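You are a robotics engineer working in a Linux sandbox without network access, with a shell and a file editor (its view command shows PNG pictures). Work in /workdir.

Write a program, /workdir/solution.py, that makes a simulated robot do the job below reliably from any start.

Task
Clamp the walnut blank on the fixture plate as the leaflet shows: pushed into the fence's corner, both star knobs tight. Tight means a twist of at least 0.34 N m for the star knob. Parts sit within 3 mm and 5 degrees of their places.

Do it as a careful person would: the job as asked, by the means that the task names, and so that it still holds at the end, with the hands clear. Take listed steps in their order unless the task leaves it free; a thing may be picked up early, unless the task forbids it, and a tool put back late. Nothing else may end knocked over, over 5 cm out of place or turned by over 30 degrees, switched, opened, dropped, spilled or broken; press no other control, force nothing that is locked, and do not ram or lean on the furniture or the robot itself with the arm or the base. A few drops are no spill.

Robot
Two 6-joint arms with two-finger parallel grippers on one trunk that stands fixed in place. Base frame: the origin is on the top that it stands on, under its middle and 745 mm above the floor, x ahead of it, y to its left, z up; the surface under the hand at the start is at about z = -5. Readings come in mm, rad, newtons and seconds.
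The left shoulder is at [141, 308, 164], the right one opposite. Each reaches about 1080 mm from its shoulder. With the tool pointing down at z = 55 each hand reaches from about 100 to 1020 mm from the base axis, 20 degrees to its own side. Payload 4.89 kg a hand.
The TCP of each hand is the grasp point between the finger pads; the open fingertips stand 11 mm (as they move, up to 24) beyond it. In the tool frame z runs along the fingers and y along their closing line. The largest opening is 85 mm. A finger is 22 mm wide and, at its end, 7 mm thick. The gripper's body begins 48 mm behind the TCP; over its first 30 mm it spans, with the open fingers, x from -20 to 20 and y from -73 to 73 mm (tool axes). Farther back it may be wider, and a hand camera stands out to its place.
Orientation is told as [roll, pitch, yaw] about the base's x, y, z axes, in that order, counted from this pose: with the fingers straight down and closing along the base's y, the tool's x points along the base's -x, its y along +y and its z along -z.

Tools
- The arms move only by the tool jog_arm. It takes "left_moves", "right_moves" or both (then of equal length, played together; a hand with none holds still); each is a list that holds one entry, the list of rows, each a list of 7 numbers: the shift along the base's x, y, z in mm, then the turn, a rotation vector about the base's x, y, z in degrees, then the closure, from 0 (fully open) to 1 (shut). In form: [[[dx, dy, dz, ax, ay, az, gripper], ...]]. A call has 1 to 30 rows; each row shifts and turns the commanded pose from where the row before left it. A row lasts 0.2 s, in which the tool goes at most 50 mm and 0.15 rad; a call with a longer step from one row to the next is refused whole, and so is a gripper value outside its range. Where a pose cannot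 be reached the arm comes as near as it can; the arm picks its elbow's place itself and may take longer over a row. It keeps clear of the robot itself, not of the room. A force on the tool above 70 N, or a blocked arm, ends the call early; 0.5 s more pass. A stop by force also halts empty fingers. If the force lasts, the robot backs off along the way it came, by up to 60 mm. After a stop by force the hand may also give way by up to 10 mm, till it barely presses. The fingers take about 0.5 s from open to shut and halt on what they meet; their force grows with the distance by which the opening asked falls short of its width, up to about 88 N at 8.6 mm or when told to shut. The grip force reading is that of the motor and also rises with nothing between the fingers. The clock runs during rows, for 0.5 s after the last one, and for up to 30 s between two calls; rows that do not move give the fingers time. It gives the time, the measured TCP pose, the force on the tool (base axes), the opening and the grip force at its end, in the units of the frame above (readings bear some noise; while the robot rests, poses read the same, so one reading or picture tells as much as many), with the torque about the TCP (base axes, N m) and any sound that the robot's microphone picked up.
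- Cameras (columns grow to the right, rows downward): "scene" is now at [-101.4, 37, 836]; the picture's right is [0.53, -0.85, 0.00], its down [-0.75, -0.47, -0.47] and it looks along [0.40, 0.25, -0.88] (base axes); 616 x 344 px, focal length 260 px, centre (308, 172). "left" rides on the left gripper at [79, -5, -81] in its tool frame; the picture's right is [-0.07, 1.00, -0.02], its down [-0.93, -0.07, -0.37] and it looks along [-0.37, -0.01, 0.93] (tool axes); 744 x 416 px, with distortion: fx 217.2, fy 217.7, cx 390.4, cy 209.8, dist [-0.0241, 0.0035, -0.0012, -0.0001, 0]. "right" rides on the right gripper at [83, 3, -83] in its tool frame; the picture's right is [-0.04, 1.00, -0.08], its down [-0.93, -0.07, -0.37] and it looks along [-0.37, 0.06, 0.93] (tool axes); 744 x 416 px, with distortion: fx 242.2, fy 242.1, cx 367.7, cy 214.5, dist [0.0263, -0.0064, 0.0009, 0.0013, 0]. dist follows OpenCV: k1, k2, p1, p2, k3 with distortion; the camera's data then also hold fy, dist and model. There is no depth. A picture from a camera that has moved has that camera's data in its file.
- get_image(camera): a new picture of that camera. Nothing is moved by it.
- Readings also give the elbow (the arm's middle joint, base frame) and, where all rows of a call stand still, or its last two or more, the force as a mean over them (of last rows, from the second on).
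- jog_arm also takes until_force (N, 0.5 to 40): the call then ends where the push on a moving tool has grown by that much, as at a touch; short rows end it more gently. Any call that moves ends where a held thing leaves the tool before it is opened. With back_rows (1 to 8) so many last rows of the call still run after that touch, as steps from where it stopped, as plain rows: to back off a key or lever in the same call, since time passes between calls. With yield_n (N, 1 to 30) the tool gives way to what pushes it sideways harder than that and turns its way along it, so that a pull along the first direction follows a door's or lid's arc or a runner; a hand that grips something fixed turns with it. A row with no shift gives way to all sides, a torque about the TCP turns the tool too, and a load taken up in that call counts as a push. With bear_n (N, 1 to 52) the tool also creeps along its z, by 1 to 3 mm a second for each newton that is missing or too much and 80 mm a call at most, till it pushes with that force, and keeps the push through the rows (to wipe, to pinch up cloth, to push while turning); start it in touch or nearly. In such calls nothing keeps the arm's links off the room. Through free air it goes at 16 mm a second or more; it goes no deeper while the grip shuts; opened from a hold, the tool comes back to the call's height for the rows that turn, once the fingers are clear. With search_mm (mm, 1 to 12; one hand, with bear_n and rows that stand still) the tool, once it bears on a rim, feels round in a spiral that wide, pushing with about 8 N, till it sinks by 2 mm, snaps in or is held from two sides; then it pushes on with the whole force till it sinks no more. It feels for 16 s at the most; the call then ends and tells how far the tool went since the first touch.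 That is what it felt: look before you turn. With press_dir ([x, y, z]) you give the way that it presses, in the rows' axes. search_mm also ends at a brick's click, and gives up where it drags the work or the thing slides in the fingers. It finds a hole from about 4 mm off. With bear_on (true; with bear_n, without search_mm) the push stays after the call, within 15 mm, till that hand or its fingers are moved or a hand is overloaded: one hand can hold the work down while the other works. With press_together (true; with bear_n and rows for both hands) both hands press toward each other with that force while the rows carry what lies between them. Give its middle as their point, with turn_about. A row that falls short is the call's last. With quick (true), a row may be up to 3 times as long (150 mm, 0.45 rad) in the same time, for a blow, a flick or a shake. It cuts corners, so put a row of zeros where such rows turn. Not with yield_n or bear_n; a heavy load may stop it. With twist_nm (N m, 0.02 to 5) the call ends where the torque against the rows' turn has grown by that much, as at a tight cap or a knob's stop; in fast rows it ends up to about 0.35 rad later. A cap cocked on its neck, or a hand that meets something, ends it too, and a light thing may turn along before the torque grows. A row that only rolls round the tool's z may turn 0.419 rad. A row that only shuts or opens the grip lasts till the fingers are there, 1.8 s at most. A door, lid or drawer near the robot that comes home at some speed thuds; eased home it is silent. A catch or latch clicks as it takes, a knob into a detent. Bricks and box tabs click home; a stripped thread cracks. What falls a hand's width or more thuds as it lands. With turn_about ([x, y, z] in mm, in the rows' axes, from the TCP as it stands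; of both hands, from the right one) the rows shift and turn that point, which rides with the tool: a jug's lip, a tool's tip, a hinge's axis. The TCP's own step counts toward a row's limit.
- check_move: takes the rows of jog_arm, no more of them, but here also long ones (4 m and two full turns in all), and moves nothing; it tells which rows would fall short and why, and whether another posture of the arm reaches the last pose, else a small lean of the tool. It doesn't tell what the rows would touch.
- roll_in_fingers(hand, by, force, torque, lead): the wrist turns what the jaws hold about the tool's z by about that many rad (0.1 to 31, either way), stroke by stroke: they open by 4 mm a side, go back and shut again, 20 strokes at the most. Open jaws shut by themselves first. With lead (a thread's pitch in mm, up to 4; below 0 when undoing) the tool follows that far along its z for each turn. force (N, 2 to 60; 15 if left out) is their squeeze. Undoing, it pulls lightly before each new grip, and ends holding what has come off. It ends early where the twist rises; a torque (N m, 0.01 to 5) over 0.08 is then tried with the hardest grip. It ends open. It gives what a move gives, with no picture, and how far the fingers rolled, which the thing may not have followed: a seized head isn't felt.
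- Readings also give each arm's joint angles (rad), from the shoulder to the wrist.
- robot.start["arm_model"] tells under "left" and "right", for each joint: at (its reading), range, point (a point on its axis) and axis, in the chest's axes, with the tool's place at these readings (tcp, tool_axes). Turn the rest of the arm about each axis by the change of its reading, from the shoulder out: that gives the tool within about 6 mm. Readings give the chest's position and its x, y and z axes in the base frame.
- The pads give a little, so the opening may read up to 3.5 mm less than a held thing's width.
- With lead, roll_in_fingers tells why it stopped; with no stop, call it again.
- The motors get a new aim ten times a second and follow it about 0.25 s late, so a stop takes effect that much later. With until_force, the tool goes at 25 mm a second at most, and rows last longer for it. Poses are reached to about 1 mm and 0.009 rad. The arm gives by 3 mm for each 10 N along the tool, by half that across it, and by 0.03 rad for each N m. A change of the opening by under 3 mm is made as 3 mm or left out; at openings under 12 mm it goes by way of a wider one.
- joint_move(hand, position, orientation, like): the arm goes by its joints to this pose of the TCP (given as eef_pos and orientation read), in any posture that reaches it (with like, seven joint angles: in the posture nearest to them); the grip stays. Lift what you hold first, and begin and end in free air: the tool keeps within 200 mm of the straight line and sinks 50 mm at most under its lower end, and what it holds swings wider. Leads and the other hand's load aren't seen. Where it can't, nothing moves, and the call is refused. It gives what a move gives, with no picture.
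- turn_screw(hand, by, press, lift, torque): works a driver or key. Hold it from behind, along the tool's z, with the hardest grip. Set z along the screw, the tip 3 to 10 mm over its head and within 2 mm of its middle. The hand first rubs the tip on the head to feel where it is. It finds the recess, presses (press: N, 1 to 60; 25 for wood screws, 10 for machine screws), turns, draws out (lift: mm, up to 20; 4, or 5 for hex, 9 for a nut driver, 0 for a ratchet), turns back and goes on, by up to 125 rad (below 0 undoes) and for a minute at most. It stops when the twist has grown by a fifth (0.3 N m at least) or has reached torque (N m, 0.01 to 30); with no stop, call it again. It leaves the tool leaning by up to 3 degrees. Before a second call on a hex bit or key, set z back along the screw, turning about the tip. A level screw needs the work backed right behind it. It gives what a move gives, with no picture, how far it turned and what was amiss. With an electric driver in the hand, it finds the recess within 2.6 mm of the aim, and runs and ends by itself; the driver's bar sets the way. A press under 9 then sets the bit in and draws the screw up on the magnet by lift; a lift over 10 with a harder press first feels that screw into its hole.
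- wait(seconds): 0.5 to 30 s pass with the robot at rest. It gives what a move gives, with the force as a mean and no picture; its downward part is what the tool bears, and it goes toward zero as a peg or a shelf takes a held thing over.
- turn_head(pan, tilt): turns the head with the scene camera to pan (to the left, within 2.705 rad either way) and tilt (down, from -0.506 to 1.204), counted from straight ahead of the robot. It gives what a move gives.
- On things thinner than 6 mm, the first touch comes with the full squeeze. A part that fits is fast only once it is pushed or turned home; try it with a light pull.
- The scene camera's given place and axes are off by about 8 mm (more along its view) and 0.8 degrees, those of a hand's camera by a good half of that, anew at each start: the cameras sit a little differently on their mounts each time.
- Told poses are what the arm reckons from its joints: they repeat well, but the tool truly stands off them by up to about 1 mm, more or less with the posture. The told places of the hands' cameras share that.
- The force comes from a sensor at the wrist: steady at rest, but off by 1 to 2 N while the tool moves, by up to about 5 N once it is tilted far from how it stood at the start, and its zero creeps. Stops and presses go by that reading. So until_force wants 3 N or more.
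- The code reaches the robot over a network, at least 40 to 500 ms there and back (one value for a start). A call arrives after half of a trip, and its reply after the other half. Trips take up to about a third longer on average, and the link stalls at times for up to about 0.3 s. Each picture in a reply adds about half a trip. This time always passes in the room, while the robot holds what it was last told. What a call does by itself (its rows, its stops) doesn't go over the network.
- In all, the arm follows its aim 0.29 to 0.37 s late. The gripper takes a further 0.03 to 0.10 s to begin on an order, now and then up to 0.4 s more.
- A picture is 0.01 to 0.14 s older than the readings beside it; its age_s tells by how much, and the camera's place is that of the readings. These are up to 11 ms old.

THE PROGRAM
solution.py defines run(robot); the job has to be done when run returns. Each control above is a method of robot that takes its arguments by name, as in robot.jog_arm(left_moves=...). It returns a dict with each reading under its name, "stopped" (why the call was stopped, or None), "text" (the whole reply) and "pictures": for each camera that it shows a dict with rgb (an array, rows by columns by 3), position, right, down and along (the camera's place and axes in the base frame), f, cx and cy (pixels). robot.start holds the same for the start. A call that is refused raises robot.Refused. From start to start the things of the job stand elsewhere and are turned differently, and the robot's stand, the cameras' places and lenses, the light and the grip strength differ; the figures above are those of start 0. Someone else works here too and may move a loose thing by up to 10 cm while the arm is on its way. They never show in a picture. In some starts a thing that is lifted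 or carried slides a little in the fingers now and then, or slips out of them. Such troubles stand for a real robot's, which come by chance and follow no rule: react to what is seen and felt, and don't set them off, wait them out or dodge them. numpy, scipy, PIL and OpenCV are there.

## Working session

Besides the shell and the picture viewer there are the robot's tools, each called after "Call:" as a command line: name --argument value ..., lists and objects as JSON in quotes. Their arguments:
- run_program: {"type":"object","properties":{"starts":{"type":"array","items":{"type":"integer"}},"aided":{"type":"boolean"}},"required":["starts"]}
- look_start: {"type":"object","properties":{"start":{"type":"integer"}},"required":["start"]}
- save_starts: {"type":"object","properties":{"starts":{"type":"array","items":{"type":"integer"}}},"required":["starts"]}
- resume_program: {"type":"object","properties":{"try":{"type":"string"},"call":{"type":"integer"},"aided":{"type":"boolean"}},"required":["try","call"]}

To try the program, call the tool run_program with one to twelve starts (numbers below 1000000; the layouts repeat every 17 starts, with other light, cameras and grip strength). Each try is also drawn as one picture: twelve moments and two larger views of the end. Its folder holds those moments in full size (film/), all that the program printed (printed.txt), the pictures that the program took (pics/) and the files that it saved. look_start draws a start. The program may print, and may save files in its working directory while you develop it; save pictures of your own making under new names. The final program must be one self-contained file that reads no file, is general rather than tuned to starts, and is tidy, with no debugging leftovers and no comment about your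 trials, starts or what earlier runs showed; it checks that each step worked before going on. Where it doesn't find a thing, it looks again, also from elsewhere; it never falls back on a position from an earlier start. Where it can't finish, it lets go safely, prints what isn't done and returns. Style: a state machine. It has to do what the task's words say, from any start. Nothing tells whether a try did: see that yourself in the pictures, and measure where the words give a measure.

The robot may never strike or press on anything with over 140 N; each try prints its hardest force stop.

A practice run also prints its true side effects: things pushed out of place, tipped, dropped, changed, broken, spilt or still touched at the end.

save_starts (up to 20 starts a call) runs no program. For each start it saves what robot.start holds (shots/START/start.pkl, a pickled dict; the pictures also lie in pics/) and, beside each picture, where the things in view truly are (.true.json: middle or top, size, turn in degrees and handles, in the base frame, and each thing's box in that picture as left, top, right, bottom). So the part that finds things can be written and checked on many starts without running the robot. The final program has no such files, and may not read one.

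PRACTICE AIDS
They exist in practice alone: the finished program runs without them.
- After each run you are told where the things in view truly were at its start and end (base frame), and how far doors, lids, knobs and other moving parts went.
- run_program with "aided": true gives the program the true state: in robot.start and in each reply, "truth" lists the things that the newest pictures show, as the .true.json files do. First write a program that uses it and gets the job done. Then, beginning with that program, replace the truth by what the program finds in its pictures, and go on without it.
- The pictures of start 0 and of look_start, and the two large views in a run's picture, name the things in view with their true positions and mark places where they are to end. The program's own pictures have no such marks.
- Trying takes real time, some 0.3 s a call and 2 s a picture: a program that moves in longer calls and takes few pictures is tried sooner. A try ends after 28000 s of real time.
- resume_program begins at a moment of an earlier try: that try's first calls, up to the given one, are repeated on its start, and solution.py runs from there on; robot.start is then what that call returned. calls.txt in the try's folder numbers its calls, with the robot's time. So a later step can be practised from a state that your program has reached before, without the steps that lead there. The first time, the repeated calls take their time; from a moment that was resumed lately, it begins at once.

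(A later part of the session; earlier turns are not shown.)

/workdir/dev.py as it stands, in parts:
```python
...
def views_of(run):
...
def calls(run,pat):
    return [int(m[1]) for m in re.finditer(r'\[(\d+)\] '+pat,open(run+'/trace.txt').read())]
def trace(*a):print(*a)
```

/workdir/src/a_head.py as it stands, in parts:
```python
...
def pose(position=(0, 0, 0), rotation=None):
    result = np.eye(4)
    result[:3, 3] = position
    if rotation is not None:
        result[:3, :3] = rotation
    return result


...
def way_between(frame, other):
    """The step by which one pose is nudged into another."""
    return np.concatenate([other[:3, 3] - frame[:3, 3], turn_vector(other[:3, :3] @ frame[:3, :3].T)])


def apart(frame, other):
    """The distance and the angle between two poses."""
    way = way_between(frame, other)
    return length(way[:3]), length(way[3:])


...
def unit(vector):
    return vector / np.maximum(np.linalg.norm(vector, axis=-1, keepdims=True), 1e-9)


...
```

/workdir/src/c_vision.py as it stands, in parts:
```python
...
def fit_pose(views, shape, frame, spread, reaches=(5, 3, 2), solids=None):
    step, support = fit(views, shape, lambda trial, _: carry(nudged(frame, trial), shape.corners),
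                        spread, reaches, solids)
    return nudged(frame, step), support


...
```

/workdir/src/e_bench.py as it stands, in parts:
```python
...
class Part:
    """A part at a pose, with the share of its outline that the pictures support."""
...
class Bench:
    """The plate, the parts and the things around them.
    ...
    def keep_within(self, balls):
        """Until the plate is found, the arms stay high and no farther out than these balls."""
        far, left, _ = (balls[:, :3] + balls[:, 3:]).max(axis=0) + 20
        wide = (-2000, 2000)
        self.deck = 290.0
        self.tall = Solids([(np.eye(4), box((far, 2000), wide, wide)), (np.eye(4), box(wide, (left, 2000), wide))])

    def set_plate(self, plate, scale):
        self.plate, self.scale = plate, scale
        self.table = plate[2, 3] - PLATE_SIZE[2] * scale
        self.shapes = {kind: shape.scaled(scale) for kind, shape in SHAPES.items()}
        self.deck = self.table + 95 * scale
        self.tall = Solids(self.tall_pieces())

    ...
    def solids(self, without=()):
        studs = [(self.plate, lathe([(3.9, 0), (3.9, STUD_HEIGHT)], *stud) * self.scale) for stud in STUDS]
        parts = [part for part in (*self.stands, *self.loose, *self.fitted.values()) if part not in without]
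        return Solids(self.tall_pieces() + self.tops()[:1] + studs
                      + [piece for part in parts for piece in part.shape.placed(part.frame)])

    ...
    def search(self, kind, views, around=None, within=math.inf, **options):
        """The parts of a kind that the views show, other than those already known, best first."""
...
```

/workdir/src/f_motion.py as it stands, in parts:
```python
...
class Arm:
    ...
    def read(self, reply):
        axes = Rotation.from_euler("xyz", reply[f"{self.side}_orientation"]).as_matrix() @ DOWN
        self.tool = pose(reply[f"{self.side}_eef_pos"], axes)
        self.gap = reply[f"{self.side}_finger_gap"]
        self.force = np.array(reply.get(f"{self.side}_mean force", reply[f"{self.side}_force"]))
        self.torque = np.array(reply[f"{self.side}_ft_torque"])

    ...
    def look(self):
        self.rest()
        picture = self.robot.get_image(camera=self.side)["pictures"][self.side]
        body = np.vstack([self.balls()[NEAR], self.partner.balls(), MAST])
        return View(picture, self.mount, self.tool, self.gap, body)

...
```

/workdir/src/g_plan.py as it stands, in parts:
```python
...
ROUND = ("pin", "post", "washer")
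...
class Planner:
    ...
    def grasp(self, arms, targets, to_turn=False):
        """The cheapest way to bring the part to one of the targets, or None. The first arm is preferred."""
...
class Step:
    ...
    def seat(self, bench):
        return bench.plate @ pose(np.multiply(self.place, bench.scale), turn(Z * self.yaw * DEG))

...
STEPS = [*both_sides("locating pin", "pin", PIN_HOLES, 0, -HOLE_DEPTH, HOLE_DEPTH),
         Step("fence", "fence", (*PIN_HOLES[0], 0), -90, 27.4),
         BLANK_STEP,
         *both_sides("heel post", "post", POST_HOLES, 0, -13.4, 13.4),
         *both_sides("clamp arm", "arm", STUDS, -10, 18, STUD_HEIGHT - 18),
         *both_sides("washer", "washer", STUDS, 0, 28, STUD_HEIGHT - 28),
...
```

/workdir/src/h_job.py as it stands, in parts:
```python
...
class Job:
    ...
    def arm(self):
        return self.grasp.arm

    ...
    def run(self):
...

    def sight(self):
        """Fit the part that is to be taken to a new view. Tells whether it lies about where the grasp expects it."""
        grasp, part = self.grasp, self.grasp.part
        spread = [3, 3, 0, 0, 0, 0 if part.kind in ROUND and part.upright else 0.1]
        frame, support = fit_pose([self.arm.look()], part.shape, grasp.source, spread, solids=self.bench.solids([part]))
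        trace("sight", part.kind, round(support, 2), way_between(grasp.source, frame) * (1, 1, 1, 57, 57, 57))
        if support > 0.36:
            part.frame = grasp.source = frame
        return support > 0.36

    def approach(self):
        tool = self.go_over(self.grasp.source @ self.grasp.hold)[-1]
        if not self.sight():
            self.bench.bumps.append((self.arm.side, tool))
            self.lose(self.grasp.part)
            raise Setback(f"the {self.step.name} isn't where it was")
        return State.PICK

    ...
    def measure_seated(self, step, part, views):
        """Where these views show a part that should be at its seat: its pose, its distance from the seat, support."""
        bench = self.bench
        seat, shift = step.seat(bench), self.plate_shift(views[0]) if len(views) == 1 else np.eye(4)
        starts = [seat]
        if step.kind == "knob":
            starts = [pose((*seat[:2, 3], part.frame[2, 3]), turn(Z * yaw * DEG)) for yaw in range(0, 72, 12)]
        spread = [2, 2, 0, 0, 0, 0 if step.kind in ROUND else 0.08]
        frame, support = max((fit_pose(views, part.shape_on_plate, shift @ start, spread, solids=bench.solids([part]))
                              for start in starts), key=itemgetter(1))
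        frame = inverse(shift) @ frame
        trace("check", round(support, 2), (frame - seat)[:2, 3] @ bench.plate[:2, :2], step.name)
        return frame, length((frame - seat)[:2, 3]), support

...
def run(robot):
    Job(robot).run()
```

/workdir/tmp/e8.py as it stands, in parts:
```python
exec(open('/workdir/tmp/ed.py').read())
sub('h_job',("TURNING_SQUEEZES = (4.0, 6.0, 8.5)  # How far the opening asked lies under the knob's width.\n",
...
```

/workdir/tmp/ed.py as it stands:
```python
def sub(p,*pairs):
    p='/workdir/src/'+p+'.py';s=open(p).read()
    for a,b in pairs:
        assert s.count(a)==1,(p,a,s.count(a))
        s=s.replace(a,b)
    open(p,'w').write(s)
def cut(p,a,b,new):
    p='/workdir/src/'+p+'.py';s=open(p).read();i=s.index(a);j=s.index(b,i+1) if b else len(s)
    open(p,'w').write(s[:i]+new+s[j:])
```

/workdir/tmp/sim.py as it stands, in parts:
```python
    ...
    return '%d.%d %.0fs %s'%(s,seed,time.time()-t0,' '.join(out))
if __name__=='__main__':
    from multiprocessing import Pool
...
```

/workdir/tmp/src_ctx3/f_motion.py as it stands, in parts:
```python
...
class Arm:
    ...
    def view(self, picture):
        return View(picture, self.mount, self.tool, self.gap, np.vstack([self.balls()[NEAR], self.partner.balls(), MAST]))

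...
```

```bash
cd /workdir && ./final; sed -n 1,193p src/g_plan.py
```

```text
2214 lines
# ---------------------------------------------------------------- choosing a grasp

ROUND = ("pin", "post", "washer")
STROKE_UNIT, LONGEST_STROKE = 36 * DEG, 7

# Per kind: width between the pads, squeeze, the fingers' reach below the grip, and the grips (x, z), best first.
GRIPS = {"pin": (11.6, 7, 12, [(0, 36), (0, 28), (-4, 28), (4, 28), (-8, 27), (8, 27)]),
         "fence": (28, 7, 6, [(x, 6) for x in (65, 45, 85, 110, 140)]),
         "blank": (56, 7, 3, [(x, 16) for x in (0, -20, 20, -38, 38, -65, 65)]),
         "post": (21.5, 7, 9, [(x, 25) for x in (0, -4, 4, -8, 8)]),
         "arm": (23.8, 7, 5, [(x, 5) for x in (-5, -20, 10, -33)]),
         "washer": (24, 4, 2.5, [(0, 2.5)]),
         "knob": (52, 4.5, 11, [(0, 19), (5.5, 19)])}
PITCHES = (0, -8, 8, -16, 16, -25, 25, -35, 35, -45, 45, -55, 55)
PLAYS = (5.0, 2.5)  # Between a part and each open finger.
LEEWAYS = (0.0, 15.0)


@dataclass
class Grasp:
    """How an arm takes a part and where it puts it. `hold` is the tool's pose in the part's frame."""
    cost: float
    arm: Arm
    part: Part
    source: np.ndarray
    target: np.ndarray
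    hold: np.ndarray
    width: float
    opening: float


def equal_poses(part):
    """The poses that fill the same room as the part does, and in which its y axis is roughly level."""
    period = {"blank": 180, "knob": 72}.get(part.kind, 15 if part.kind in ROUND else 360)
    frames = [part.frame @ spin(angle * DEG) for angle in range(0, 360, period)]
    if part.kind == "pin" and not part.upright:
        frames += [frame @ spin(math.pi, part.shape.middle, Y) for frame in frames]
    return [frame for frame in frames if abs(frame[2, 1]) < 0.6]


def load_balls(shape, hold):
    corners = shape.corners[::1 + len(shape.corners) // 40]
    return np.pad(carry(inverse(hold), corners), ((0, 0), (0, 1)))


class Planner:
    """Weighs grasps of one part by how they lean and by the room that they leave."""

    def __init__(self, bench, part, play=PLAYS[0]):
        self.bench, self.part = bench, part
        self.solids = bench.solids(without=[part])
        self.width, _, self.reach, self.grips = (np.multiply(size, bench.scale) for size in GRIPS[part.kind])
        self.opening = self.width + 2 * play
        self.fingers = np.vstack([hand_balls(round(self.width)), hand_balls(round(self.opening))])

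    def hold(self, source, grip, yaw, pitch):
        """The tool's pose in the frame of the part, which rests at the source; None if the tool would lie too flat."""
        axes, up = tool_axes(yaw, pitch), source[2, :3]
        if -axes[:, 2] @ up < math.cos(56 * DEG):
            return None
        point = np.array([grip[0], 0, grip[1]])
        reach = min(self.reach, point @ up - (self.part.shape.corners @ up).min() - 0.5)
        up = unit(up - axes[:, 1] * (up @ axes[:, 1]))
        pad = box(range(-8, 9), [0], finger_tip(self.width) - np.arange(3, 30)) @ axes.T
        heights = pad @ up - (pad @ up).min() + 3
        middle = np.average(pad, axis=0, weights=np.exp(-(heights - reach) ** 2 / 4))
        return pose(point - middle + up * (middle @ up - (pad @ up).min() + 3 - reach), axes)

    def strain(self, arm, tool, load=NO_LOAD):
        """The cost of going down to this pose; infinite if there is no room."""
        room, balls = arm.freedom(tool, self.fingers)
        if room < WORKING_ROOM:
            return math.inf
        hand, table = balls[HAND], self.bench.table
        gaps = self.solids.room(hand)
        if gaps.min() < 0.3 or lowest(hand) < table + 0.3 or lowest(hand[hand[:, 3] > 10]) < table + 14:
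            return math.inf
        (gate, _, _), in_shaft = arm.shaft(tool, np.vstack([self.fingers, load]))
        room = min(room, in_shaft)
        if room < WORKING_ROOM or not (arm.has_leave(tool) and arm.has_leave(gate)):
            return math.inf
        failed = sum(math.exp(-np.dot(apart(tool, bump), (0.03, 2.5))) + 0.15
                     for side, bump in self.bench.bumps if side == arm.side)
        posture = Posture(arm.shoulder, tool)
        return (3 * np.exp(-gaps / 3).sum() + 12 * math.exp(-room / 12) + 6 * failed + 0.1 * abs(posture.roll)
                + max(0.0, abs(posture.pan) - 1.6) + max(0.0, length(tool[:3, 3] - arm.shoulder) - 650) / 200)

    def sweep(self, arm, tool, axis):
        """The poses, a stroke unit apart, through which the tool can go clockwise round an upright axis."""
        tools = [tool]
        while len(tools) <= 2 * LONGEST_STROKE:
            onward = spin(-STROKE_UNIT / 2, axis) @ tools[-1]
            room, balls = arm.freedom(onward, self.fingers)
            wound = Posture(arm.shoulder, onward).roll - Posture(arm.shoulder, tools[-1]).roll
            if (room < TRAVEL_ROOM + 3 or abs(wound) > 1 or self.solids.room(balls[HAND]).min() < 3
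                    or not arm.has_leave(onward)):
                break
            tools.append(onward)
        return tools[2::2]

    def setting_down(self, arm, hold, targets, to_turn):
        """The cheapest of the targets for this hold, with its cost."""
        load, best = load_balls(self.part.shape, hold), (math.inf, None)
        for target in targets:
            short = self.bench.shortfall(carry_balls(target @ hold, self.fingers), target[:3, 3])
            if short < 8:
                cost = self.strain(arm, shifted(target @ hold, short * Z), load) + 0.3 * short
                if to_turn and cost < best[0]:
                    units = len(self.sweep(arm, target @ hold, target[:3, 3]))
                    cost += 8 / units if units else math.inf
                best = min(best, (cost, target), key=itemgetter(0))
        return best

    def picking_up(self, arm, grip, yaw, pitch, clutter):
        """The cheapest of the part's equal poses for this grip, with its cost and the hold."""
        best = (math.inf, None, None)
        for source in equal_poses(self.part):
            hold = self.hold(source, grip, yaw, pitch)
            if hold is not None:
                cost = self.strain(arm, source @ hold, load_balls(self.part.shape, hold)) + 8 * abs(source[2, 1])
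                fingers = carry_balls(source @ hold, hand_balls(round(self.opening)))
                fingers = fingers[fingers[:, 2] - fingers[:, 3] < self.bench.table + 36]
                crowded = (cdist(clutter[:, :2], fingers[:, :2]) < fingers[:, 3] + 2).any(axis=1).sum()
                best = min(best, (cost + math.sqrt(crowded), source, hold), key=itemgetter(0))
        return best

    def grasp(self, arms, targets, to_turn=False):
        """The cheapest way to bring the part to one of the targets, or None. The first arm is preferred."""
        clutter, least, best = self.bench.clutter(self.part.middle), math.inf, None
        yaws = [0] if self.part.kind in ROUND else [0, math.pi]
        overturned = 180 * (self.part.frame[2, 2] < -0.5)
        for grip, pitch, arm, yaw in itertools.product(self.grips, PITCHES, arms, yaws):
            off_centre = length(grip - self.grips[0]) / self.part.shape.radius
            cost = (pitch / 22) ** 2 + abs(pitch) / 20 + 5 * off_centre + 0.7 * arms.index(arm)
            if cost < least:
                picking, source, hold = self.picking_up(arm, grip, yaw, (overturned + pitch) * DEG, clutter)
                if cost + picking < least:
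                    placing, target = self.setting_down(arm, hold, targets, to_turn)
                    if cost + picking + placing < least:
                        least = cost + picking + placing
                        best = Grasp(least, arm, self.part, source, target, hold, self.width, self.opening)
        return best

    def turning(self, arms, firmly):
        """The cheapest grasp for turning a knob where it is, or None: on two lobes, or firmly on three."""
        if firmly:
            frames, width = equal_poses(self.part), self.width - 0.5
            grip, yaws = self.grips[0] + (1.7 * self.bench.scale, 0), (math.pi / 2, -math.pi / 2)
        else:
            frames, width = [self.part.frame @ spin(count * STROKE_UNIT) for count in range(10)], self.width
            grip, yaws = self.grips[0], [0]
        least, best = math.inf, None
        for pitch, arm, yaw in itertools.product(PITCHES[:9], arms, yaws):
            cost = abs(pitch) / 6 + 0.7 * arms.index(arm)
            if cost < least:
                hold = self.hold(frames[0], grip, yaw, pitch * DEG)
                strain, frame = self.setting_down(arm, hold, frames, True)
                if cost + strain < least:
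                    least = cost + strain
                    best = Grasp(least, arm, self.part, frame, frame, hold, width, self.opening)
        return best

    def dragging(self, arms):
        """How shut fingers on top of the part can draw it toward more room, or tip it off its edge; or None."""
        part, self.fingers = self.part, hand_balls(0)
        corners = carry(part.frame, part.shape.corners)
        top = part.middle if part.kind in ROUND else carry(part.frame, (self.grips[0, 0], 0, 0))
        top[2] = corners[:, 2].max()
        corners[:, 2] = (corners[:, 2] + top[2]) / 2

        def crowding(shift):
            gaps = self.solids.room(np.pad(corners + shift, ((0, 0), (0, 1))))
            return ((np.exp(-gaps / 15) + 2 * np.exp(-gaps / 2)).sum()
                    + sum(math.exp(3 - length((top + shift - arm.shoulder)[:2]) / 40) for arm in arms))

        def option(shift, arm, pitch, yaw, lead):
            axes = tool_axes(yaw * DEG, pitch * DEG)
            tip = axes @ (8 * np.sign(-axes[2, 0].round(3)), 0, finger_tip(0) - 3) - 3 * Z
            tool = pose(top + lead * unit(shift) - tip, axes)
            cost = self.strain(arm, tool) + self.strain(arm, shifted(tool, shift)) + abs(pitch) / 8 + lead / 3
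            return Grasp(cost, arm, part, part.frame, shifted(part.frame, shift), inverse(part.frame) @ tool, 0, 0)

        shifts = circle(9 if part.kind == "pin" else 18, 0)
        if not equal_poses(part):
            shifts = shifts[np.abs(unit(shifts) @ part.frame[:3, 0]) < 0.2]
        for shift in sorted(shifts, key=crowding)[:6]:
            choices = itertools.product(arms, (0, -20, 20, -40, 40), range(0, 360, 15), (0, 4, 7))
            best = min((option(shift, *choice) for choice in choices), key=attrgetter("cost"))
            if best.cost < math.inf:
                return best
        return None
```

```bash
cd /workdir && python3 - <<'E'
import glob,re,collections
S=collections.defaultdict(list)
for f in sorted(glob.glob('runs/02[3-8]_*/trace.txt')):
    prev=''
    for l in open(f):
        m=re.search(r'-- (\w+)',l)
        if m: prev=m.group(1)
        m=re.search(r'sight (\w+) ([\d.]+)',l)
        if m: S[m.group(1),prev].append(float(m.group(2)))
for k in sorted(S): v=sorted(S[k]); print(k,len(v),v[:14],'med',v[len(v)//2])
E
grep -n "def fit_pose" -B48 -A14 src/c_vision.py
```

```text
('arm', 'APPROACH') 46 [0.87, 0.88, 0.88, 0.88, 0.9, 0.9, 0.9, 0.9, 0.9, 0.91, 0.91, 0.91, 0.92, 0.92] med 0.93
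('arm', 'PICK') 46 [0.08, 0.1, 0.87, 0.88, 0.88, 0.88, 0.89, 0.9, 0.9, 0.91, 0.91, 0.91, 0.92, 0.92] med 0.93
('blank', 'APPROACH') 22 [0.53, 0.56, 0.56, 0.6, 0.62, 0.63, 0.67, 0.68, 0.71, 0.8, 0.85, 0.85, 0.86, 0.91] med 0.85
('blank', 'PICK') 22 [0.49, 0.57, 0.69, 0.74, 0.75, 0.77, 0.78, 0.79, 0.79, 0.87, 0.87, 0.9, 0.91, 0.92] med 0.9
('fence', 'APPROACH') 21 [0.64, 0.67, 0.78, 0.85, 0.88, 0.96, 0.96, 0.97, 0.97, 0.97, 0.97, 0.97, 0.97, 0.97] med 0.97
('fence', 'PICK') 21 [0.84, 0.85, 0.87, 0.9, 0.9, 0.92, 0.92, 0.95, 0.95, 0.96, 0.97, 0.97, 0.97, 0.97] med 0.97
('knob', 'APPROACH') 78 [0.55, 0.56, 0.58, 0.64, 0.65, 0.65, 0.71, 0.73, 0.75, 0.75, 0.76, 0.79, 0.79, 0.79] med 0.88
('knob', 'PICK') 78 [0.04, 0.11, 0.21, 0.57, 0.6, 0.6, 0.61, 0.64, 0.65, 0.69, 0.69, 0.71, 0.72, 0.72] med 0.87
('pin', 'APPROACH') 45 [0.61, 0.62, 0.64, 0.67, 0.7, 0.7, 0.71, 0.73, 0.75, 0.76, 0.76, 0.76, 0.77, 0.77] med 0.79
('pin', 'PICK') 45 [0.05, 0.64, 0.68, 0.74, 0.76, 0.76, 0.77, 0.8, 0.8, 0.8, 0.81, 0.81, 0.82, 0.82] med 0.84
('post', 'APPROACH') 43 [0.55, 0.59, 0.61, 0.62, 0.65, 0.66, 0.67, 0.67, 0.7, 0.72, 0.73, 0.73, 0.73, 0.74] med 0.77
('post', 'PICK') 43 [0.55, 0.66, 0.67, 0.68, 0.69, 0.7, 0.74, 0.75, 0.77, 0.79, 0.79, 0.81, 0.81, 0.81] med 0.84
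('washer', 'APPROACH') 40 [0.61, 0.62, 0.65, 0.66, 0.68, 0.69, 0.69, 0.69, 0.7, 0.7, 0.7, 0.71, 0.72, 0.72] med 0.77
('washer', 'PICK') 40 [0.75, 0.78, 0.79, 0.8, 0.8, 0.82, 0.83, 0.83, 0.84, 0.85, 0.85, 0.86, 0.86, 0.86] med 0.87
167-    def _find_edges(self, tints, along, reach):
168-        steps = np.arange(-math.ceil(reach) - 2, math.ceil(reach) + 2.1, 0.5)
169-        grid = self.pixels[:, None] + self.normals[:, None] * steps[:, None]
170-        low = np.maximum(grid.min(axis=(0, 1)).astype(int) - 5, 0)
171-        high = grid.max(axis=(0, 1)).astype(int) + 6
172-        patch = cv2.GaussianBlur(self.view.raw[low[1]:high[1], low[0]:high[0]].astype(np.float32), (0, 0), 0.6)
173-        profile = sum(cv2.remap(patch, (grid - low + along[:, None] * aside).astype(np.float32), None,
174-                                cv2.INTER_CUBIC, borderMode=cv2.BORDER_REPLICATE) for aside in (-0.7, 0, 0.7)) / 3
175-        profile = np.maximum(profile, 0)
176-        slope = np.linalg.norm(profile[:, 5:-1] + profile[:, 4:-2] - profile[:, 2:-4] - profile[:, 1:-5], axis=2) / 3
177-        logs = np.log(profile + 8)
178-        change = logs[:, 1:-7] - logs[:, 7:-1]
179-        contrast = np.where(tints.any(axis=1)[:, None], np.einsum("nsc,nc->ns", change, tints),
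180-                            np.linalg.norm(change, axis=2))
181-        before, here, after = slope[:, :-2], slope[:, 1:-1], slope[:, 2:]
182-        steps = steps[4:-4]
183-        sharp = here / (profile[:, 4:-4].mean(axis=2) + 25)
184-        merit = np.sqrt(sharp) * np.clip(contrast, 0, 0.6) * np.exp(-(steps / reach) ** 2)
185-        merit *= (here >= before) & (here > after) & (contrast > 0.07) & (sharp > 0.03) & (np.abs(steps) <= reach)
186-        best = np.arange(len(merit)), merit.argmax(axis=1)
187-        bend = np.minimum(before[best] - 2 * here[best] + after[best], -1e-6)
188-        self.found = merit[best] > 0
189-        self.offsets = (steps[best[1]] + 0.25 * (before[best] - after[best]) / bend) * self.found
190-
191-    def misses(self, corners, eye=None):
192-        """How many pixels the outline with these corners lies off each edge that was found."""
193-        points = corners[self.first] * (1 - self.share) + corners[self.second] * self.share
194-        return np.sum((self.view.project(points, eye) - self.edges) * self.normals, axis=1)[self.found]
195-
196-    @property
197-    def hits(self):
198-        return self.found & (np.abs(self.offsets) < self.tolerance)
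199-
200-
201-def fit(views, shape, place, spread, reaches=(5, 3, 2), solids=None, start=None):
202-    """Fit the unknowns of place(unknowns, view) -> corners to the views' edges.
203-
204-    Returns the unknowns and the share of the outline that lies on an edge.
205-    """
206-    value = np.zeros(len(spread)) if start is None else start
207-    for reach in reaches:
208-        contours = [Contour(view, shape, place(value, view), reach, solids) for view in views]
209-        value = solve(lambda trial: np.concatenate([c.misses(place(trial, c.view)) for c in contours]),
210-                      spread, value, rounds=1, soft=max(0.35, reach / 5))
211-    hits = np.concatenate([Contour(view, shape, place(value, view), 2, solids).hits for view in views])
212-    return value, hits.sum() / (len(hits) + 10)
213-
214-
215:def fit_pose(views, shape, frame, spread, reaches=(5, 3, 2), solids=None):
216-    step, support = fit(views, shape, lambda trial, _: carry(nudged(frame, trial), shape.corners),
217-                        spread, reaches, solids)
218-    return nudged(frame, step), support
219-
220-
221:def fit_pose_and_scale(views, shape, frame, scale, spread, reaches):
222-    step, support = fit(views, shape, lambda trial, _: carry(nudged(frame, trial), shape.corners * (scale + trial[6])),
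223-                        spread, reaches)
224-    return nudged(frame, step), scale + step[6], support
225-
226-
```

```bash
cd /workdir && cat src/g_scout.py; grep -n "def views_of" -A32 dev.py
```

```text
# ---------------------------------------------------------------- looking around

def most_unlike(features, count, first):
    """The indices of so many rows that differ most from each other."""
    unlike, chosen = cdist(features, features), [first]
    while len(chosen) < min(count, len(features)):
        chosen.append(int(unlike[chosen].min(axis=0).argmax()))
    return chosen


class Scout:
    """Uses the hands' cameras to find the plate and the parts."""

    def __init__(self, bench, arms):
        self.bench, self.arms = bench, arms
        self.chance = np.random.default_rng(0)

    @property
    def ready_arms(self):
        return [arm for arm in self.arms if arm.mount.calibrated]

    def look_from(self, arm, tools):
        """Views from those of the poses that the arm gets to."""
        for tool in tools:
            try:
                arm.rise()
                arm.travel([tool])
            except Setback:
                trace("look_from failed")
                continue
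            self.bench.views.append(arm.look())
            yield self.bench.views[-1]

    def scan(self, arms, points, need, distances, least):
        """Views, each from where most is seen of what still needs seeing, as long as that is worth the least."""
        pool = [(arm, tool, arm.would_see(tool, points)) for arm in arms
                for tool in arm.viewpoints(self.chance.choice(points, 250, p=need / need.sum()), distances)]
        while pool:
            gains = [need @ seen * (1 - np.dot(apart(arm.tool, tool), (2e-4, 0.03))) for arm, tool, seen in pool]
            if max(gains) < least:
                return
            arm, tool, seen = pool.pop(int(np.argmax(gains)))
            for view in self.look_from(arm, [tool]):
                need = need * (1 - 0.8 * seen * view.shows(points))
                yield view

    def close_views(self, point, count=3, distances=(100, 220)):
        """Views of a point from unlike sides."""
        solids, points = self.bench.solids(), point[None]

        def pool(arm):
            return arm, [tool for tool in arm.viewpoints(points, distances) if arm.would_see(tool, points)[0] > 0.9
                         and not solids.hide(points + 25 * Z, arm.eye_at(tool)[:3, 3])[0]]

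        arm, tools = max(map(pool, self.ready_arms), key=lambda choice: len(choice[1]))
        if not tools:
            return []
        sights = np.array([arm.eye_at(tool)[:3, 3] - point for tool in tools])
        chosen = most_unlike(unit(sights), count, int(np.linalg.norm(sights, axis=1).argmin()))
        return list(self.look_from(arm, sorted((tools[index] for index in chosen), key=arm.winding)))

    def find_plate(self, first_views):
        points = level_grid(np.arange(150, 500, 40), np.arange(-500, 650, 40), 0).reshape(-1, 3)
        further = self.scan(self.arms, points, 1 + np.clip(points[:, 1] / 50, 0, 4), (330, 420), 2)
        return next(filter(None, map(find_plate, itertools.chain(first_views, itertools.islice(further, 10)))), None)

    def plate_viewpoints(self, arm):
        """Poses from which the arm's camera sees the plate."""
        holes = carry(self.bench.plate, np.pad(HOLES, ((0, 0), (0, 1))) * self.bench.scale)
        return [tool for tool in arm.viewpoints(holes, (100, 280)) if arm.would_see(tool, holes).mean() > 0.8]

    def calibrate(self, arm, tools):
        """Find how the arm's camera sits, from unlike ones of these poses. The first camera also measures the plate."""
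        bench = self.bench
        features = [(tool[:3] * (120, 60, 250, 1) * [[1], [1], [1.5]]).ravel() for tool in tools]
        highest = int(np.argmax([tool[2, 3] for tool in tools]))
        first, *rest = (tools[index] for index in most_unlike(features, 12, highest))
        leading = not arm.partner.mount.calibrated
        spread = [15, 15, 15, 0.002, 0.002, 0.05, 0.05] if leading else [0.5, 0.5, 0.5, 0.001, 0.001, 0.001, 0]
        contours, plate, scale = [], bench.plate, bench.scale
        for view in self.look_from(arm, [first, *sorted(rest[:6], key=arm.winding), *rest[6:]]):
            contour = sight_plate(view, *(not contours and find_plate(view) or (plate, scale)))
            if contour:
                contours.append(contour)
                arm.mount.error, plate, scale = calibrate(contours, bench.plate, bench.scale, spread)
            if len(contours) == 7:
                break
        arm.mount.calibrated = len(contours) >= 4
        trace("calibrated", arm.side, len(tools), len(contours), way_between(np.eye(4), arm.mount.error) * (1, 1, 1, 57, 57, 57), plate[:3, 3], round(scale, 4))
        if leading and arm.mount.calibrated:
            bench.set_plate(plate, scale)

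    def table_points(self):
        points = next(self.bench.areas())[10::20, 10::20].reshape(-1, 3)
        return points[~self.bench.tall.hide(points + Z, self.bench.plate[:3, 3] + 1e4 * Z)]

    def survey(self):
        """Look over the table and list what stands on it."""
        bench, points = self.bench, self.table_points()
        need = np.prod([1 - 0.8 * view.shows(points) * (np.linalg.norm(points - view.eye[:3, 3], axis=1) < 380)
                        for view in bench.views], axis=0)
        bench.find_leaflet()
        list(itertools.islice(self.scan(self.ready_arms, points, need, (200, 300), 12), 7))
        bench.find_leaflet()
        bench.loose = []
        bench.find_stands()
        for kind, count in KIT.items():
            bench.loose += bench.search(kind, bench.views)[:count]
        trace("survey", len(bench.views), bench.leaflet and round(bench.leaflet.support, 2), *("%s %.2f" % (p.kind, p.merit) for p in bench.stands + bench.loose))

    def examine(self, kind, point):
        """The part of this kind that close views show near a point, or None."""
        views = self.close_views(point)
        found = self.bench.search(kind, views, point, 60, least=0.58, may_lean=True) if len(views) > 1 else []
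        trace("examine", kind, point, len(views), *("%s %.2f %.0f" % (p.middle, p.merit, math.acos(min(1, p.frame[2, 2])) / DEG) for p in found))
        return found[0] if found else None

    def look_for(self, kind, around):
        """A part of this kind, found in new views that begin around a point; or None."""
        points, views, examined = self.table_points(), [], []
        need = 1 + 30 * np.exp(-np.linalg.norm((points - around)[:, :2], axis=1) / 90)
        for view in itertools.islice(self.scan(self.ready_arms, points, need, (170, 290), 2), 14):
            views.append(view)
            hints = [hint for hint in self.bench.search(kind, views, around, 90 * len(views), least=0.25)
                     if all(length(hint.middle - point) > 30 for point in examined)]
            trace("look_for", kind, len(views), *("%s %.2f" % (p.middle.round(), p.merit) for p in hints[:3]))
            if hints:
                examined.append(max(hints, key=lambda hint: hint.merit - length(hint.middle - around) / 1000).middle)
                part = self.examine(kind, examined[-1])
                if part:
                    return part
        return None


50:def views_of(run):
51-    log=pickle.load(open(run+'/tap.pkl','rb'));M={h:Mount() for h in('left','right','scene')};tr=open(run+'/trace.txt').read();first=None
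52-    for m in re.finditer(r'calibrated (\w+) \d+ \d+ \[(.*?)\] \[(.*?)\] ([\d.]+)',tr):
53-        M[m[1]].error=nudged(np.eye(4),np.array(m[2].split(),float)/(1,1,1,57,57,57));M[m[1]].calibrated=True;first=first or m
54-    files=sorted(f for f in glob.glob(run+'/pics/*.png') if int(os.path.basename(f).split('_')[0])>0);files.sort(key=lambda f:int(os.path.basename(f).split('_')[0]))
55-    files=files[len(files)-sum(n=='get_image' for n,_,_ in log):];V={};last=None
56-    for i,(n,k,o) in enumerate(log):
57-        if 'left_eef_pos' in o:last=o
58-        if n=='get_image':
59-            h=k['camera'];f=files.pop(0);V[i]=View(dict(o['pictures'][h],rgb=cv2.imread(f)[:,:,::-1]),M[h],tool_of(last,h),last[h+'_finger_gap']);V[i].file=f;V[i].hand=h
60-    v=next(iter(V.values()));sc=float(first[4]);P=next(filter(None,map(find_plate,V.values())))[0]
61-    P=fit_pose(list(V.values())[:7],PLATE_MARKS.scaled(sc),pose(np.array(first[3].split(),float),turn(Z*heading(P))),[0,0,0,0,0,.05])[0]
62-    return V,P,sc,log
63-def calls(run,pat):
64-    return [int(m[1]) for m in re.finditer(r'\[(\d+)\] '+pat,open(run+'/trace.txt').read())]
65-def trace(*a):print(*a)
```

```bash
cd /workdir && cat > tmp/lengthwise.py <<'E'
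from dev import *
import sys
from multiprocessing import Pool
def one(run):
    out=[]
    try: V,P,sc,log=views_of(run)
    except Exception as e: return [run+' '+repr(e)]
    b=Bench(); b.keep_within(np.array([[0,0,0,1.]])); b.set_plate(P,sc)
    for kind in ('blank','fence','arm'):
        cs=calls(run,'sight '+kind)[:2]
        if len(cs)<2: continue
        vs=[V[max(i for i in V if i<=c)] for c in cs]
        sh=b.shapes[kind]; t=vs[1].tool; y=unit(t[:3,1]*(1,1,0)); cands=[]
        for s in (1,-1):
            ax=np.column_stack([np.cross(s*y,Z),s*y,Z])
            for x in np.arange(-150,80,6):
                f=pose((*t[:2,3],b.table),ax)@pose((x,0,0))
                cands.append(fit_pose(vs,sh,f,[3,3,0,0,0,.1],solids=b.solids()))
        true,sup=max(cands,key=lambda c:c[1])
        for v in vs:
            row=[]
            for off in (0,-10,10,-20,20,-40,40,-60,60,-90,90):
                if abs(off)>1.3*sh.radius: continue
                F=lambda f:fit_pose([v],sh,f,[3,3,0,0,0,.1],solids=b.solids())
                f,s=F(true@pose((off,0,0)))
                alt=[F(f@pose((x,0,0))) for x in np.arange(-96,97,8) if abs(x)<1.3*sh.radius]
                a=max(s2 for f2,s2 in alt if apart(f,f2)[0]>6)
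                row.append('%d:%.2f%+.2f'%(off,s,a-s) if apart(f,true)[0]>4 or not off else '%d:ok'%off)
            out.append('%s %s %s'%(kind,run[5:].replace('_start','/'),' '.join(row)))
    return out
if __name__=='__main__':
    runs=sorted(glob.glob('runs/023_*')+glob.glob('runs/028_*')+glob.glob('runs/024_*'))
    with Pool(4) as p: R=sorted(sum(p.map(one,runs),[]))
    open('tmp/lengthwise.txt','w').write('\n'.join(R))
E
time ./py tmp/lengthwise.py; grep ^blank tmp/lengthwise.txt; grep -v -E '^(blank|fence|arm)' tmp/lengthwise.txt; grep ^fence tmp/lengthwise.txt | head -6;  grep ^arm tmp/lengthwise.txt | head -6
```

```text
blank 023/18 0:0.95-0.27 -10:0.62+0.32 10:0.63+0.32 -20:0.61+0.34 20:0.60+0.16 -40:0.66+0.29 40:0.53+0.42 -60:0.64+0.12 60:0.56+0.39 -90:0.58+0.37 90:0.47+0.48
blank 023/18 0:0.96-0.28 -10:0.66+0.31 10:0.68+0.28 -20:0.60+0.36 20:0.65+0.31 -40:0.60+0.36 40:0.58+0.38 -60:0.57+0.40 60:0.50+0.46 -90:0.50+0.47 90:0.39+0.58
blank 023/20 0:0.92-0.26 -10:0.65+0.27 10:0.66+0.26 -20:0.59+0.33 20:0.62+0.30 -40:0.63+0.29 40:0.55+0.37 -60:0.60+0.32 60:0.48+0.45 -90:0.53+0.40 90:0.38+0.54
blank 023/20 0:0.93-0.23 -10:0.57+0.35 10:0.61+0.31 -20:0.68+0.24 20:0.58+0.35 -40:0.69+0.24 40:0.50+0.42 -60:0.66+0.27 60:0.46+0.47 -90:0.59+0.33 90:0.39+0.53
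blank 023/21 0:0.91-0.31 -10:0.57+0.35 10:0.60+0.32 -20:0.49+0.42 20:0.57+0.35 -40:0.54+0.39 40:0.53+0.38 -60:0.49+0.43 60:0.53+0.39 -90:0.41+0.50 90:0.48+0.44
blank 023/21 0:0.92-0.29 -10:0.61+0.30 10:0.66+0.26 -20:0.56+0.35 20:0.60+0.31 -40:0.45+0.47 40:0.54+0.37 -60:0.46+0.46 60:0.46+0.45 -90:0.39+0.53 90:0.45+0.46
blank 023/22 0:0.68-0.26 -10:0.40+0.29 10:0.41+0.27 -20:0.35+0.33 20:0.40+0.27 -40:0.28+0.40 40:0.37+0.31 -60:0.25+0.44 60:0.34+0.34 -90:0.22+0.46 90:0.28+0.40
blank 023/22 0:0.79-0.25 -10:0.48+0.29 10:0.52+0.27 -20:0.43+0.38 20:0.52+0.27 -40:0.45+0.35 40:0.49+0.31 -60:0.40+0.26 60:0.54+0.26 -90:0.35+0.30 90:0.43+0.36
blank 023/23 0:0.60-0.23 -10:0.35+0.25 10:0.37+0.23 -20:0.31+0.33 20:0.36+0.24 -40:0.26+0.34 40:0.31+0.28 -60:0.21+0.43 60:0.27+0.35 -90:0.20+0.44 90:0.22+0.37
blank 023/23 0:0.87-0.29 -10:0.55+0.32 10:0.57+0.26 -20:0.49+0.38 20:0.55+0.31 -40:0.50+0.38 40:0.54+0.32 -60:0.49+0.38 60:0.46+0.37 -90:0.46+0.41 90:0.38+0.49
blank 023/24 0:0.86-0.26 -10:0.60+0.26 10:0.56+0.29 -20:0.55+0.30 20:0.50+0.35 -40:0.47+0.39 40:0.42+0.44 -60:0.41+0.45 60:0.33+0.53 -90:0.34+0.52 90:0.33+0.52
blank 023/24 0:0.87-0.14 -10:0.73+0.14 10:0.72+0.15 -20:0.70+0.17 20:0.70+0.17 -40:0.56+0.31 40:0.67+0.20 -60:0.49+0.38 60:0.61+0.26 -90:0.36+0.51 90:0.57+0.30
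blank 023/25 0:0.94-0.25 -10:0.62+0.32 10:0.65+0.29 -20:0.69+0.25 20:0.62+0.32 -40:0.66+0.28 40:0.55+0.39 -60:0.66+0.28 60:0.46+0.48 -90:0.58+0.36 90:0.35+0.59
blank 023/25 0:0.96-0.27 -10:0.66+0.30 10:0.68+0.28 -20:0.61+0.36 20:0.64+0.32 -40:0.50+0.46 40:0.58+0.38 -60:0.49+0.47 60:0.50+0.47 -90:0.42+0.54 90:0.37+0.59
blank 023/27 0:0.55-0.14 -10:0.41+0.16 10:0.35+0.21 -20:0.34+0.23 20:0.33+0.23 -40:0.29+0.26 40:0.29+0.27 -60:0.26+0.31 60:0.26+0.29 -90:0.24+0.33 90:0.22+0.29
blank 023/27 0:0.74-0.17 -10:0.53+0.09 10:0.59+0.14 -20:0.47+0.15 20:0.56+0.09 -40:0.37+0.37 40:0.49+0.24 -60:0.40+0.24 60:0.48+0.26 -90:0.33+0.40 90:0.37+0.37
blank 023/28 0:0.49-0.04 -10:0.34+0.15 10:0.39+0.09 -20:0.33+0.14 20:0.43+0.04 -40:0.28+0.20 40:0.46+0.02 -60:0.25+0.20 60:0.44+0.02 -90:0.16+0.33 90:0.35+0.14
blank 023/28 0:0.54-0.18 -10:0.29+0.25 10:0.31+0.22 -20:0.26+0.28 20:0.31+0.22 -40:0.22+0.32 40:0.34+0.19 -60:0.17+0.37 60:0.33+0.20 -90:0.13+0.40 90:0.30+0.24
blank 023/29 0:0.67-0.25 -10:0.40+0.27 10:0.42+0.26 -20:0.34+0.33 20:0.40+0.27 -40:0.28+0.39 40:0.37+0.30 -60:0.23+0.44 60:0.33+0.34 -90:0.20+0.47 90:0.27+0.40
blank 023/29 0:0.69-0.19 -10:0.43+0.26 10:0.49+0.19 -20:0.37+0.21 20:0.49+0.20 -40:0.37+0.32 40:0.47+0.10 -60:0.34+0.35 60:0.46+0.23 -90:0.29+0.28 90:0.43+0.26
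blank 024/34 0:0.95-0.28 -10:0.65+0.29 10:0.68+0.27 -20:0.59+0.36 20:0.65+0.30 -40:0.49+0.46 40:0.58+0.37 -60:0.51+0.44 60:0.49+0.46 -90:0.43+0.52 90:0.36+0.59
blank 024/34 0:0.97-0.32 -10:0.59+0.37 10:0.64+0.32 -20:0.52+0.45 20:0.60+0.37 -40:0.60+0.36 40:0.54+0.43 -60:0.57+0.40 60:0.53+0.43 -90:0.51+0.45 90:0.45+0.52
blank 024/38 0:0.97-0.28 -10:0.67+0.30 10:0.68+0.29 -20:0.61+0.36 20:0.64+0.33 -40:0.60+0.37 40:0.58+0.39 -60:0.57+0.40 60:0.51+0.46 -90:0.48+0.49 90:0.48+0.49
blank 024/38 0:0.98-0.24 -10:0.64+0.34 10:0.70+0.27 -20:0.68+0.30 20:0.73+0.25 -40:0.68+0.29 40:0.69+0.28 -60:0.64+0.34 60:0.64+0.34 -90:0.57+0.41 90:0.56+0.42
blank 024/42 0:0.71-0.24 -10:0.46+0.25 10:0.46+0.25 -20:0.42+0.29 20:0.45+0.27 -40:0.34+0.37 40:0.42+0.30 -60:0.26+0.46 60:0.37+0.34 -90:0.24+0.47 90:0.30+0.41
blank 024/42 0:0.78-0.24 -10:0.50+0.28 10:0.52+0.25 -20:0.46+0.31 20:0.50+0.28 -40:0.52+0.25 40:0.46+0.31 -60:0.53+0.25 60:0.43+0.34 -90:0.47+0.30 90:0.32+0.46
blank 024/46 0:0.63-0.25 -10:0.36+0.27 10:0.37+0.25 -20:0.32+0.31 20:0.35+0.28 -40:0.33+0.30 40:0.33+0.30 -60:0.30+0.32 60:0.30+0.33 -90:0.27+0.36 90:0.23+0.40
blank 024/46 0:0.78-0.21 -10:0.50+0.28 10:0.51+0.26 -20:0.55+0.23 20:0.56+0.22 -40:0.53+0.25 40:0.53+0.25 -60:0.51+0.27 60:0.51+0.27 -90:0.42+0.36 90:0.44+0.34
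blank 028/1702 0:0.75-0.16 -10:0.54+0.06 10:0.57+0.19 -20:0.48+0.11 20:0.59-0.01 -40:0.45+0.30 40:0.58+0.18 -60:0.42+0.33 60:0.57+0.18 -90:0.35+0.40 90:0.51+0.24
blank 028/1702 0:0.85-0.25 -10:0.57+0.29 10:0.59+0.27 -20:0.53+0.33 20:0.60+0.26 -40:0.44+0.41 40:0.56+0.29 -60:0.35+0.51 60:0.48+0.37 -90:0.27+0.58 90:0.36+0.49
blank 028/1712 0:0.84-0.28 -10:0.55+0.29 10:0.56+0.29 -20:0.50+0.35 20:0.56+0.29 -40:0.40+0.45 40:0.51+0.33 -60:0.41+0.44 60:0.45+0.40 -90:0.33+0.52 90:0.35+0.50
blank 028/1712 0:0.93-0.23 -10:0.57+0.35 10:0.68+0.24 -20:0.63+0.30 20:0.68+0.25 -40:0.61+0.32 40:0.64+0.28 -60:0.56+0.36 60:0.65+0.28 -90:0.51+0.41 90:0.56+0.36
blank 028/1716 0:0.91-0.28 -10:0.60+0.30 10:0.63+0.28 -20:0.53+0.37 20:0.58+0.32 -40:0.45+0.46 40:0.52+0.39 -60:0.42+0.48 60:0.45+0.45 -90:0.35+0.55 90:0.33+0.58
blank 028/1716 0:0.94-0.30 -10:0.63+0.31 10:0.63+0.30 -20:0.55+0.39 20:0.61+0.33 -40:0.60+0.34 40:0.58+0.36 -60:0.56+0.38 60:0.54+0.40 -90:0.51+0.43 90:0.45+0.49
fence 023/18 0:0.91-0.14 -10:0.65+0.26 10:0.74+0.17 -20:0.61+0.16 20:0.77+0.15 -40:0.61+0.30 40:0.70+0.23 -60:0.60+0.16 60:0.61+0.16 -90:0.53+0.38 90:0.36+0.54
fence 023/18 0:0.97-0.32 -10:0.64+0.33 10:0.59+0.38 -20:0.60+0.38 20:0.59+0.38 -40:0.51+0.46 40:0.56+0.41 -60:0.44+0.54 60:0.52+0.45 -90:0.33+0.64 90:0.45+0.53
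fence 023/20 0:0.78-0.29 -10:0.48+0.30 10:0.49+0.29 -20:0.45+0.33 20:0.47+0.31 -40:0.39+0.39 40:0.40+0.38 -60:0.33+0.45 60:0.37+0.41 -90:0.28+0.50 90:0.30+0.48
fence 023/20 0:0.85-0.18 -10:0.62+0.23 10:0.67+0.15 -20:0.55+0.26 20:0.65+0.18 -40:0.53+0.29 40:0.55+0.30 -60:0.50+0.31 60:0.48+0.20 -90:0.46+0.38 90:0.32+0.49
fence 023/21 0:0.97-0.31 -10:0.66+0.32 10:0.62+0.36 -20:0.60+0.38 20:0.54+0.44 -40:0.52+0.45 40:0.46+0.52 -60:0.44+0.53 60:0.46+0.51 -90:0.33+0.64 90:0.38+0.59
fence 023/21 0:0.98-0.20 -10:0.67+0.30 10:0.72+0.26 -20:0.63+0.35 20:0.78+0.20 -40:0.55+0.43 40:0.73+0.24 -60:0.49+0.48 60:0.68+0.30 -90:0.41+0.56 90:0.48+0.50
arm 023/18 0:0.88-0.36 -10:0.52+0.36 10:0.52+0.35 -20:0.41+0.47 20:0.40+0.47 -40:0.37+0.51 40:0.38+0.50
arm 023/18 0:0.94-0.36 -10:0.51+0.43 10:0.57+0.37 -20:0.47+0.23 20:0.46+0.48 -40:0.39+0.54 40:0.37+0.57
arm 023/20 0:0.10+0.11 -10:0.06+0.13 10:0.14+0.13 -20:0.07+0.14 20:0.09+0.10 -40:0.05+0.06 40:0.11+0.08
arm 023/20 0:0.93-0.35 -10:0.59+0.35 10:0.53+0.40 -20:0.42+0.52 20:0.41+0.52 -40:0.31+0.63 40:0.38+0.56
arm 023/21 0:0.87-0.26 -10:0.52+0.36 10:0.55+0.32 -20:0.40+0.47 20:0.49+0.39 -40:0.32+0.56 40:0.35+0.52
arm 023/21 0:0.92-0.38 -10:0.55+0.37 10:0.52+0.40 -20:0.43+0.50 20:0.41+0.51 -40:0.31+0.61 40:0.36+0.56
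real	3m34.772s
user	6m46.104s
sys	0m1.771s
```

```bash
cd /workdir && awk '{print $1,$3}' tmp/lengthwise.txt | sed 's/0:\([0-9.]*\)\([-+]\)/\1 \2/' | sort -k3,3gr | head -6; sed -n 1,40p src/a_head.py | grep -n import; python3 - <<'E'
exec(open('/workdir/tmp/ed.py').read())
sub('g_plan',('''ROUND = ("pin", "post", "washer")
''','''ROUND, LONG = ("pin", "post", "washer"), ("fence", "blank", "arm")
'''))
sub('h_job',('''        frame, support = fit_pose([self.arm.look()], part.shape, grasp.source, spread, solids=self.bench.solids([part]))
        trace("sight", part.kind, round(support, 2), way_between(grasp.source, frame) * (1, 1, 1, 57, 57, 57))
        if support > 0.36:
            part.frame = grasp.source = frame
        return support > 0.36
''','''        fit_near = partial(fit_pose, [self.arm.look()], part.shape, spread=spread, solids=self.bench.solids([part]))
        frame, support = fit_near(grasp.source)
        if part.kind in LONG:  # Its long edges would still match if it had been shifted lengthwise.
            shifts = np.arange(-1.3 * part.shape.radius, 1.3 * part.shape.radius, 7)
            rival = max((fit_near(frame @ pose((shift, 0, 0))) for shift in shifts), key=itemgetter(1))
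            if rival[1] > support + 0.06:
                frame, support = rival
        trace("sight", part.kind, round(support, 2), way_between(grasp.source, frame) * (1, 1, 1, 57, 57, 57))
        if support <= 0.36 or apart(grasp.source, frame)[0] > 12:
            return False
        part.frame = grasp.source = frame
        return True
'''))
E
grep -n "functools" src/a_head.py; grep -n "radius" src/b_shapes.py src/a_head.py | head
```

```text
arm 0.10 +0.11
arm 0.08 +0.03
blank 0.49 -0.04
blank 0.55 -0.14
blank 0.87 -0.14
fence 0.91 -0.14
10:import contextlib
11:import copy
12:import itertools
13:import math
14:from dataclasses import dataclass
15:from enum import Enum, auto
16:from functools import cached_property, lru_cache
17:from operator import attrgetter, itemgetter
19:import cv2
20:import numpy as np
21:from scipy.sparse.csgraph import dijkstra
22:from scipy.spatial.distance import cdist
23:from scipy.spatial.transform import Rotation
16:from functools import cached_property, lru_cache
src/b_shapes.py:34:    def radius(self):
src/b_shapes.py:89:def bore(radius, height, x=0.0, y=0.0):
src/b_shapes.py:91:    return [(circle(radius, height, x, y), ANY_TINT), (circle(radius, 0, x, y)[::-1], ANY_TINT)]
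src/b_shapes.py:94:def star(radius, x=0.0, y=0.0, count=24):
src/b_shapes.py:95:    return lathe([(radius - 1.6, 12.8), (radius, 14.6), (radius, 23.2), (radius - 1.4, 24.7)], x, y, count)
src/a_head.py:104:def circle(radius, z, x=0.0, y=0.0, count=24):
src/a_head.py:106:    return np.column_stack([x + radius * np.cos(angles), y + radius * np.sin(angles), np.full(count, z)])
src/a_head.py:110:    return np.vstack([circle(radius, z, x, y, count) for radius, z in profile])
```

```bash
cd /workdir && python3 - <<'E'
exec(open('/workdir/tmp/ed.py').read())
sub('a_head',('cached_property, lru_cache','cached_property, lru_cache, partial'))
cut('h_job','    def sight(self):','    def approach(self):','''    def fit_part(self, views, part, shape, start, spread):
        """A part's pose in the views, with its support. A long one matches even when shifted, so shifts are tried."""
        fit_near = partial(fit_pose, views, shape, spread=spread, solids=self.bench.solids([part]))
        frame, support = fit_near(start)
        shifts = np.arange(-1.3 * shape.radius, 1.3 * shape.radius, 7) if part.kind in LONG else ()
        rivals = [fit_near(frame @ pose((shift, 0, 0))) for shift in shifts]
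        return max([(frame, support), *(rival for rival in rivals if rival[1] > support + 0.06)], key=itemgetter(1))

    def sight(self):
        """Fit the part that is to be taken to a new view. Tells whether it lies about where the grasp expects it."""
        grasp, part = self.grasp, self.grasp.part
        spread = [3, 3, 0, 0, 0, 0 if part.kind in ROUND and part.upright else 0.1]
        frame, support = self.fit_part([self.arm.look()], part, part.shape, grasp.source, spread)
        trace("sight", part.kind, round(support, 2), way_between(grasp.source, frame) * (1, 1, 1, 57, 57, 57))
        if support <= 0.36 or apart(grasp.source, frame)[0] > 12:
            return False
        part.frame = grasp.source = frame
        return True

''')
sub('h_job',('''        frame, support = max((fit_pose(views, part.shape_on_plate, shift @ start, spread, solids=bench.solids([part]))
                              for start in starts), key=itemgetter(1))
''','''        frame, support = max((self.fit_part(views, part, part.shape_on_plate, shift @ start, spread)
                              for start in starts), key=itemgetter(1))
'''))
E
cat tmp/ed.py; grep -n "def sight" -B12 -A18 src/h_job.py | grep -n "def "; ./final; python3 tmp/lint.py
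cat > tmp/lengthwise2.py <<'E'
from dev import *
import sys,time
from multiprocessing import Pool
def one(run):
    out=[]
    V,P,sc,log=views_of(run)
    b=Bench(); b.keep_within(np.array([[0,0,0,1.]])); b.set_plate(P,sc)
    names={s.name:s for s in STEPS}; T=0;N=0
    for m in re.finditer(r'\[(\d+)\] check ([\d.]+) \[.*?\] (.*)',open(run+'/trace.txt').read()):
        step=names[m[3]]
        if step not in b.fitted: b.fitted[step]=Part(step.kind,b.shapes[step.kind],step.seat(b))
        if step.kind not in LONG: continue
        part=b.fitted[step]; v=V[max(i for i in V if i<=int(m[1]))]; sh=part.shape_on_plate
        t=time.process_time()
        F=partial(fit_pose,[v],sh,spread=[2,2,0,0,0,.08],solids=b.solids([part]))
        f,s=F(step.seat(b))
        alt=[F(f@pose((x,0,0))) for x in np.arange(-1.3*sh.radius,1.3*sh.radius,7)]
        T+=time.process_time()-t;N+=1
        f2,a=max(((f2,s2) for f2,s2 in alt if apart(f,f2)[0]>1.5),key=lambda c:c[1])
        if a-s>-0.05: out.append('%s@%s %.2f%+.2f(%.0f)'%(step.kind,m[1],s,a-s,apart(f,f2)[0]))
    return run[5:]+' %d %.1fs '%(N,T/max(N,1))+' '.join(out)
if __name__=='__main__':
    runs=sorted(glob.glob('runs/023_*')+glob.glob('runs/028_*'))
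    with Pool(3) as p: print('\n'.join(p.map(one,runs)))
E
time ./py tmp/lengthwise2.py
```

```text
def sub(p,*pairs):
    p='/workdir/src/'+p+'.py';s=open(p).read()
    for a,b in pairs:
        assert s.count(a)==1,(p,a,s.count(a))
        s=s.replace(a,b)
    open(p,'w').write(s)
def cut(p,a,b,new):
    p='/workdir/src/'+p+'.py';s=open(p).read();i=s.index(a);j=s.index(b,i+1) if b else len(s)
    open(p,'w').write(s[:i]+new+s[j:])
1:197-    def lose(self, part):
5:201-    def fit_part(self, views, part, shape, start, spread):
13:209:    def sight(self):
24:220-    def approach(self):
2223 lines
[]
undefined set()
[]
023_start18 15 0.4s blank@475 0.91-0.02(29)
023_start20 15 0.3s blank@236 0.87+0.01(12) blank@291 0.68-0.03(28) blank@392 0.84-0.03(5)
023_start21 15 0.3s blank@217 0.88-0.00(18) blank@369 0.75-0.01(3)
023_start22 15 0.3s blank@372 0.87-0.01(5)
023_start23 15 0.3s blank@324 0.74+0.03(10)
023_start24 15 0.3s blank@190 0.94-0.03(5) blank@902 0.90-0.04(5)
023_start25 15 0.3s blank@305 0.77-0.05(20) blank@363 0.72+0.03(4)
023_start27 15 0.3s blank@266 0.85-0.02(14) blank@395 0.91-0.03(5)
023_start28 15 0.4s 
023_start29 15 0.3s blank@239 0.91-0.04(19)
028_start1702 15 0.3s fence@600 0.64+0.02(53)
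028_start1712 15 0.3s blank@238 0.88-0.01(13)
028_start1716 15 0.3s blank@375 0.87-0.03(3)
real	0m43.805s
user	1m20.513s
sys	0m0.852s
```

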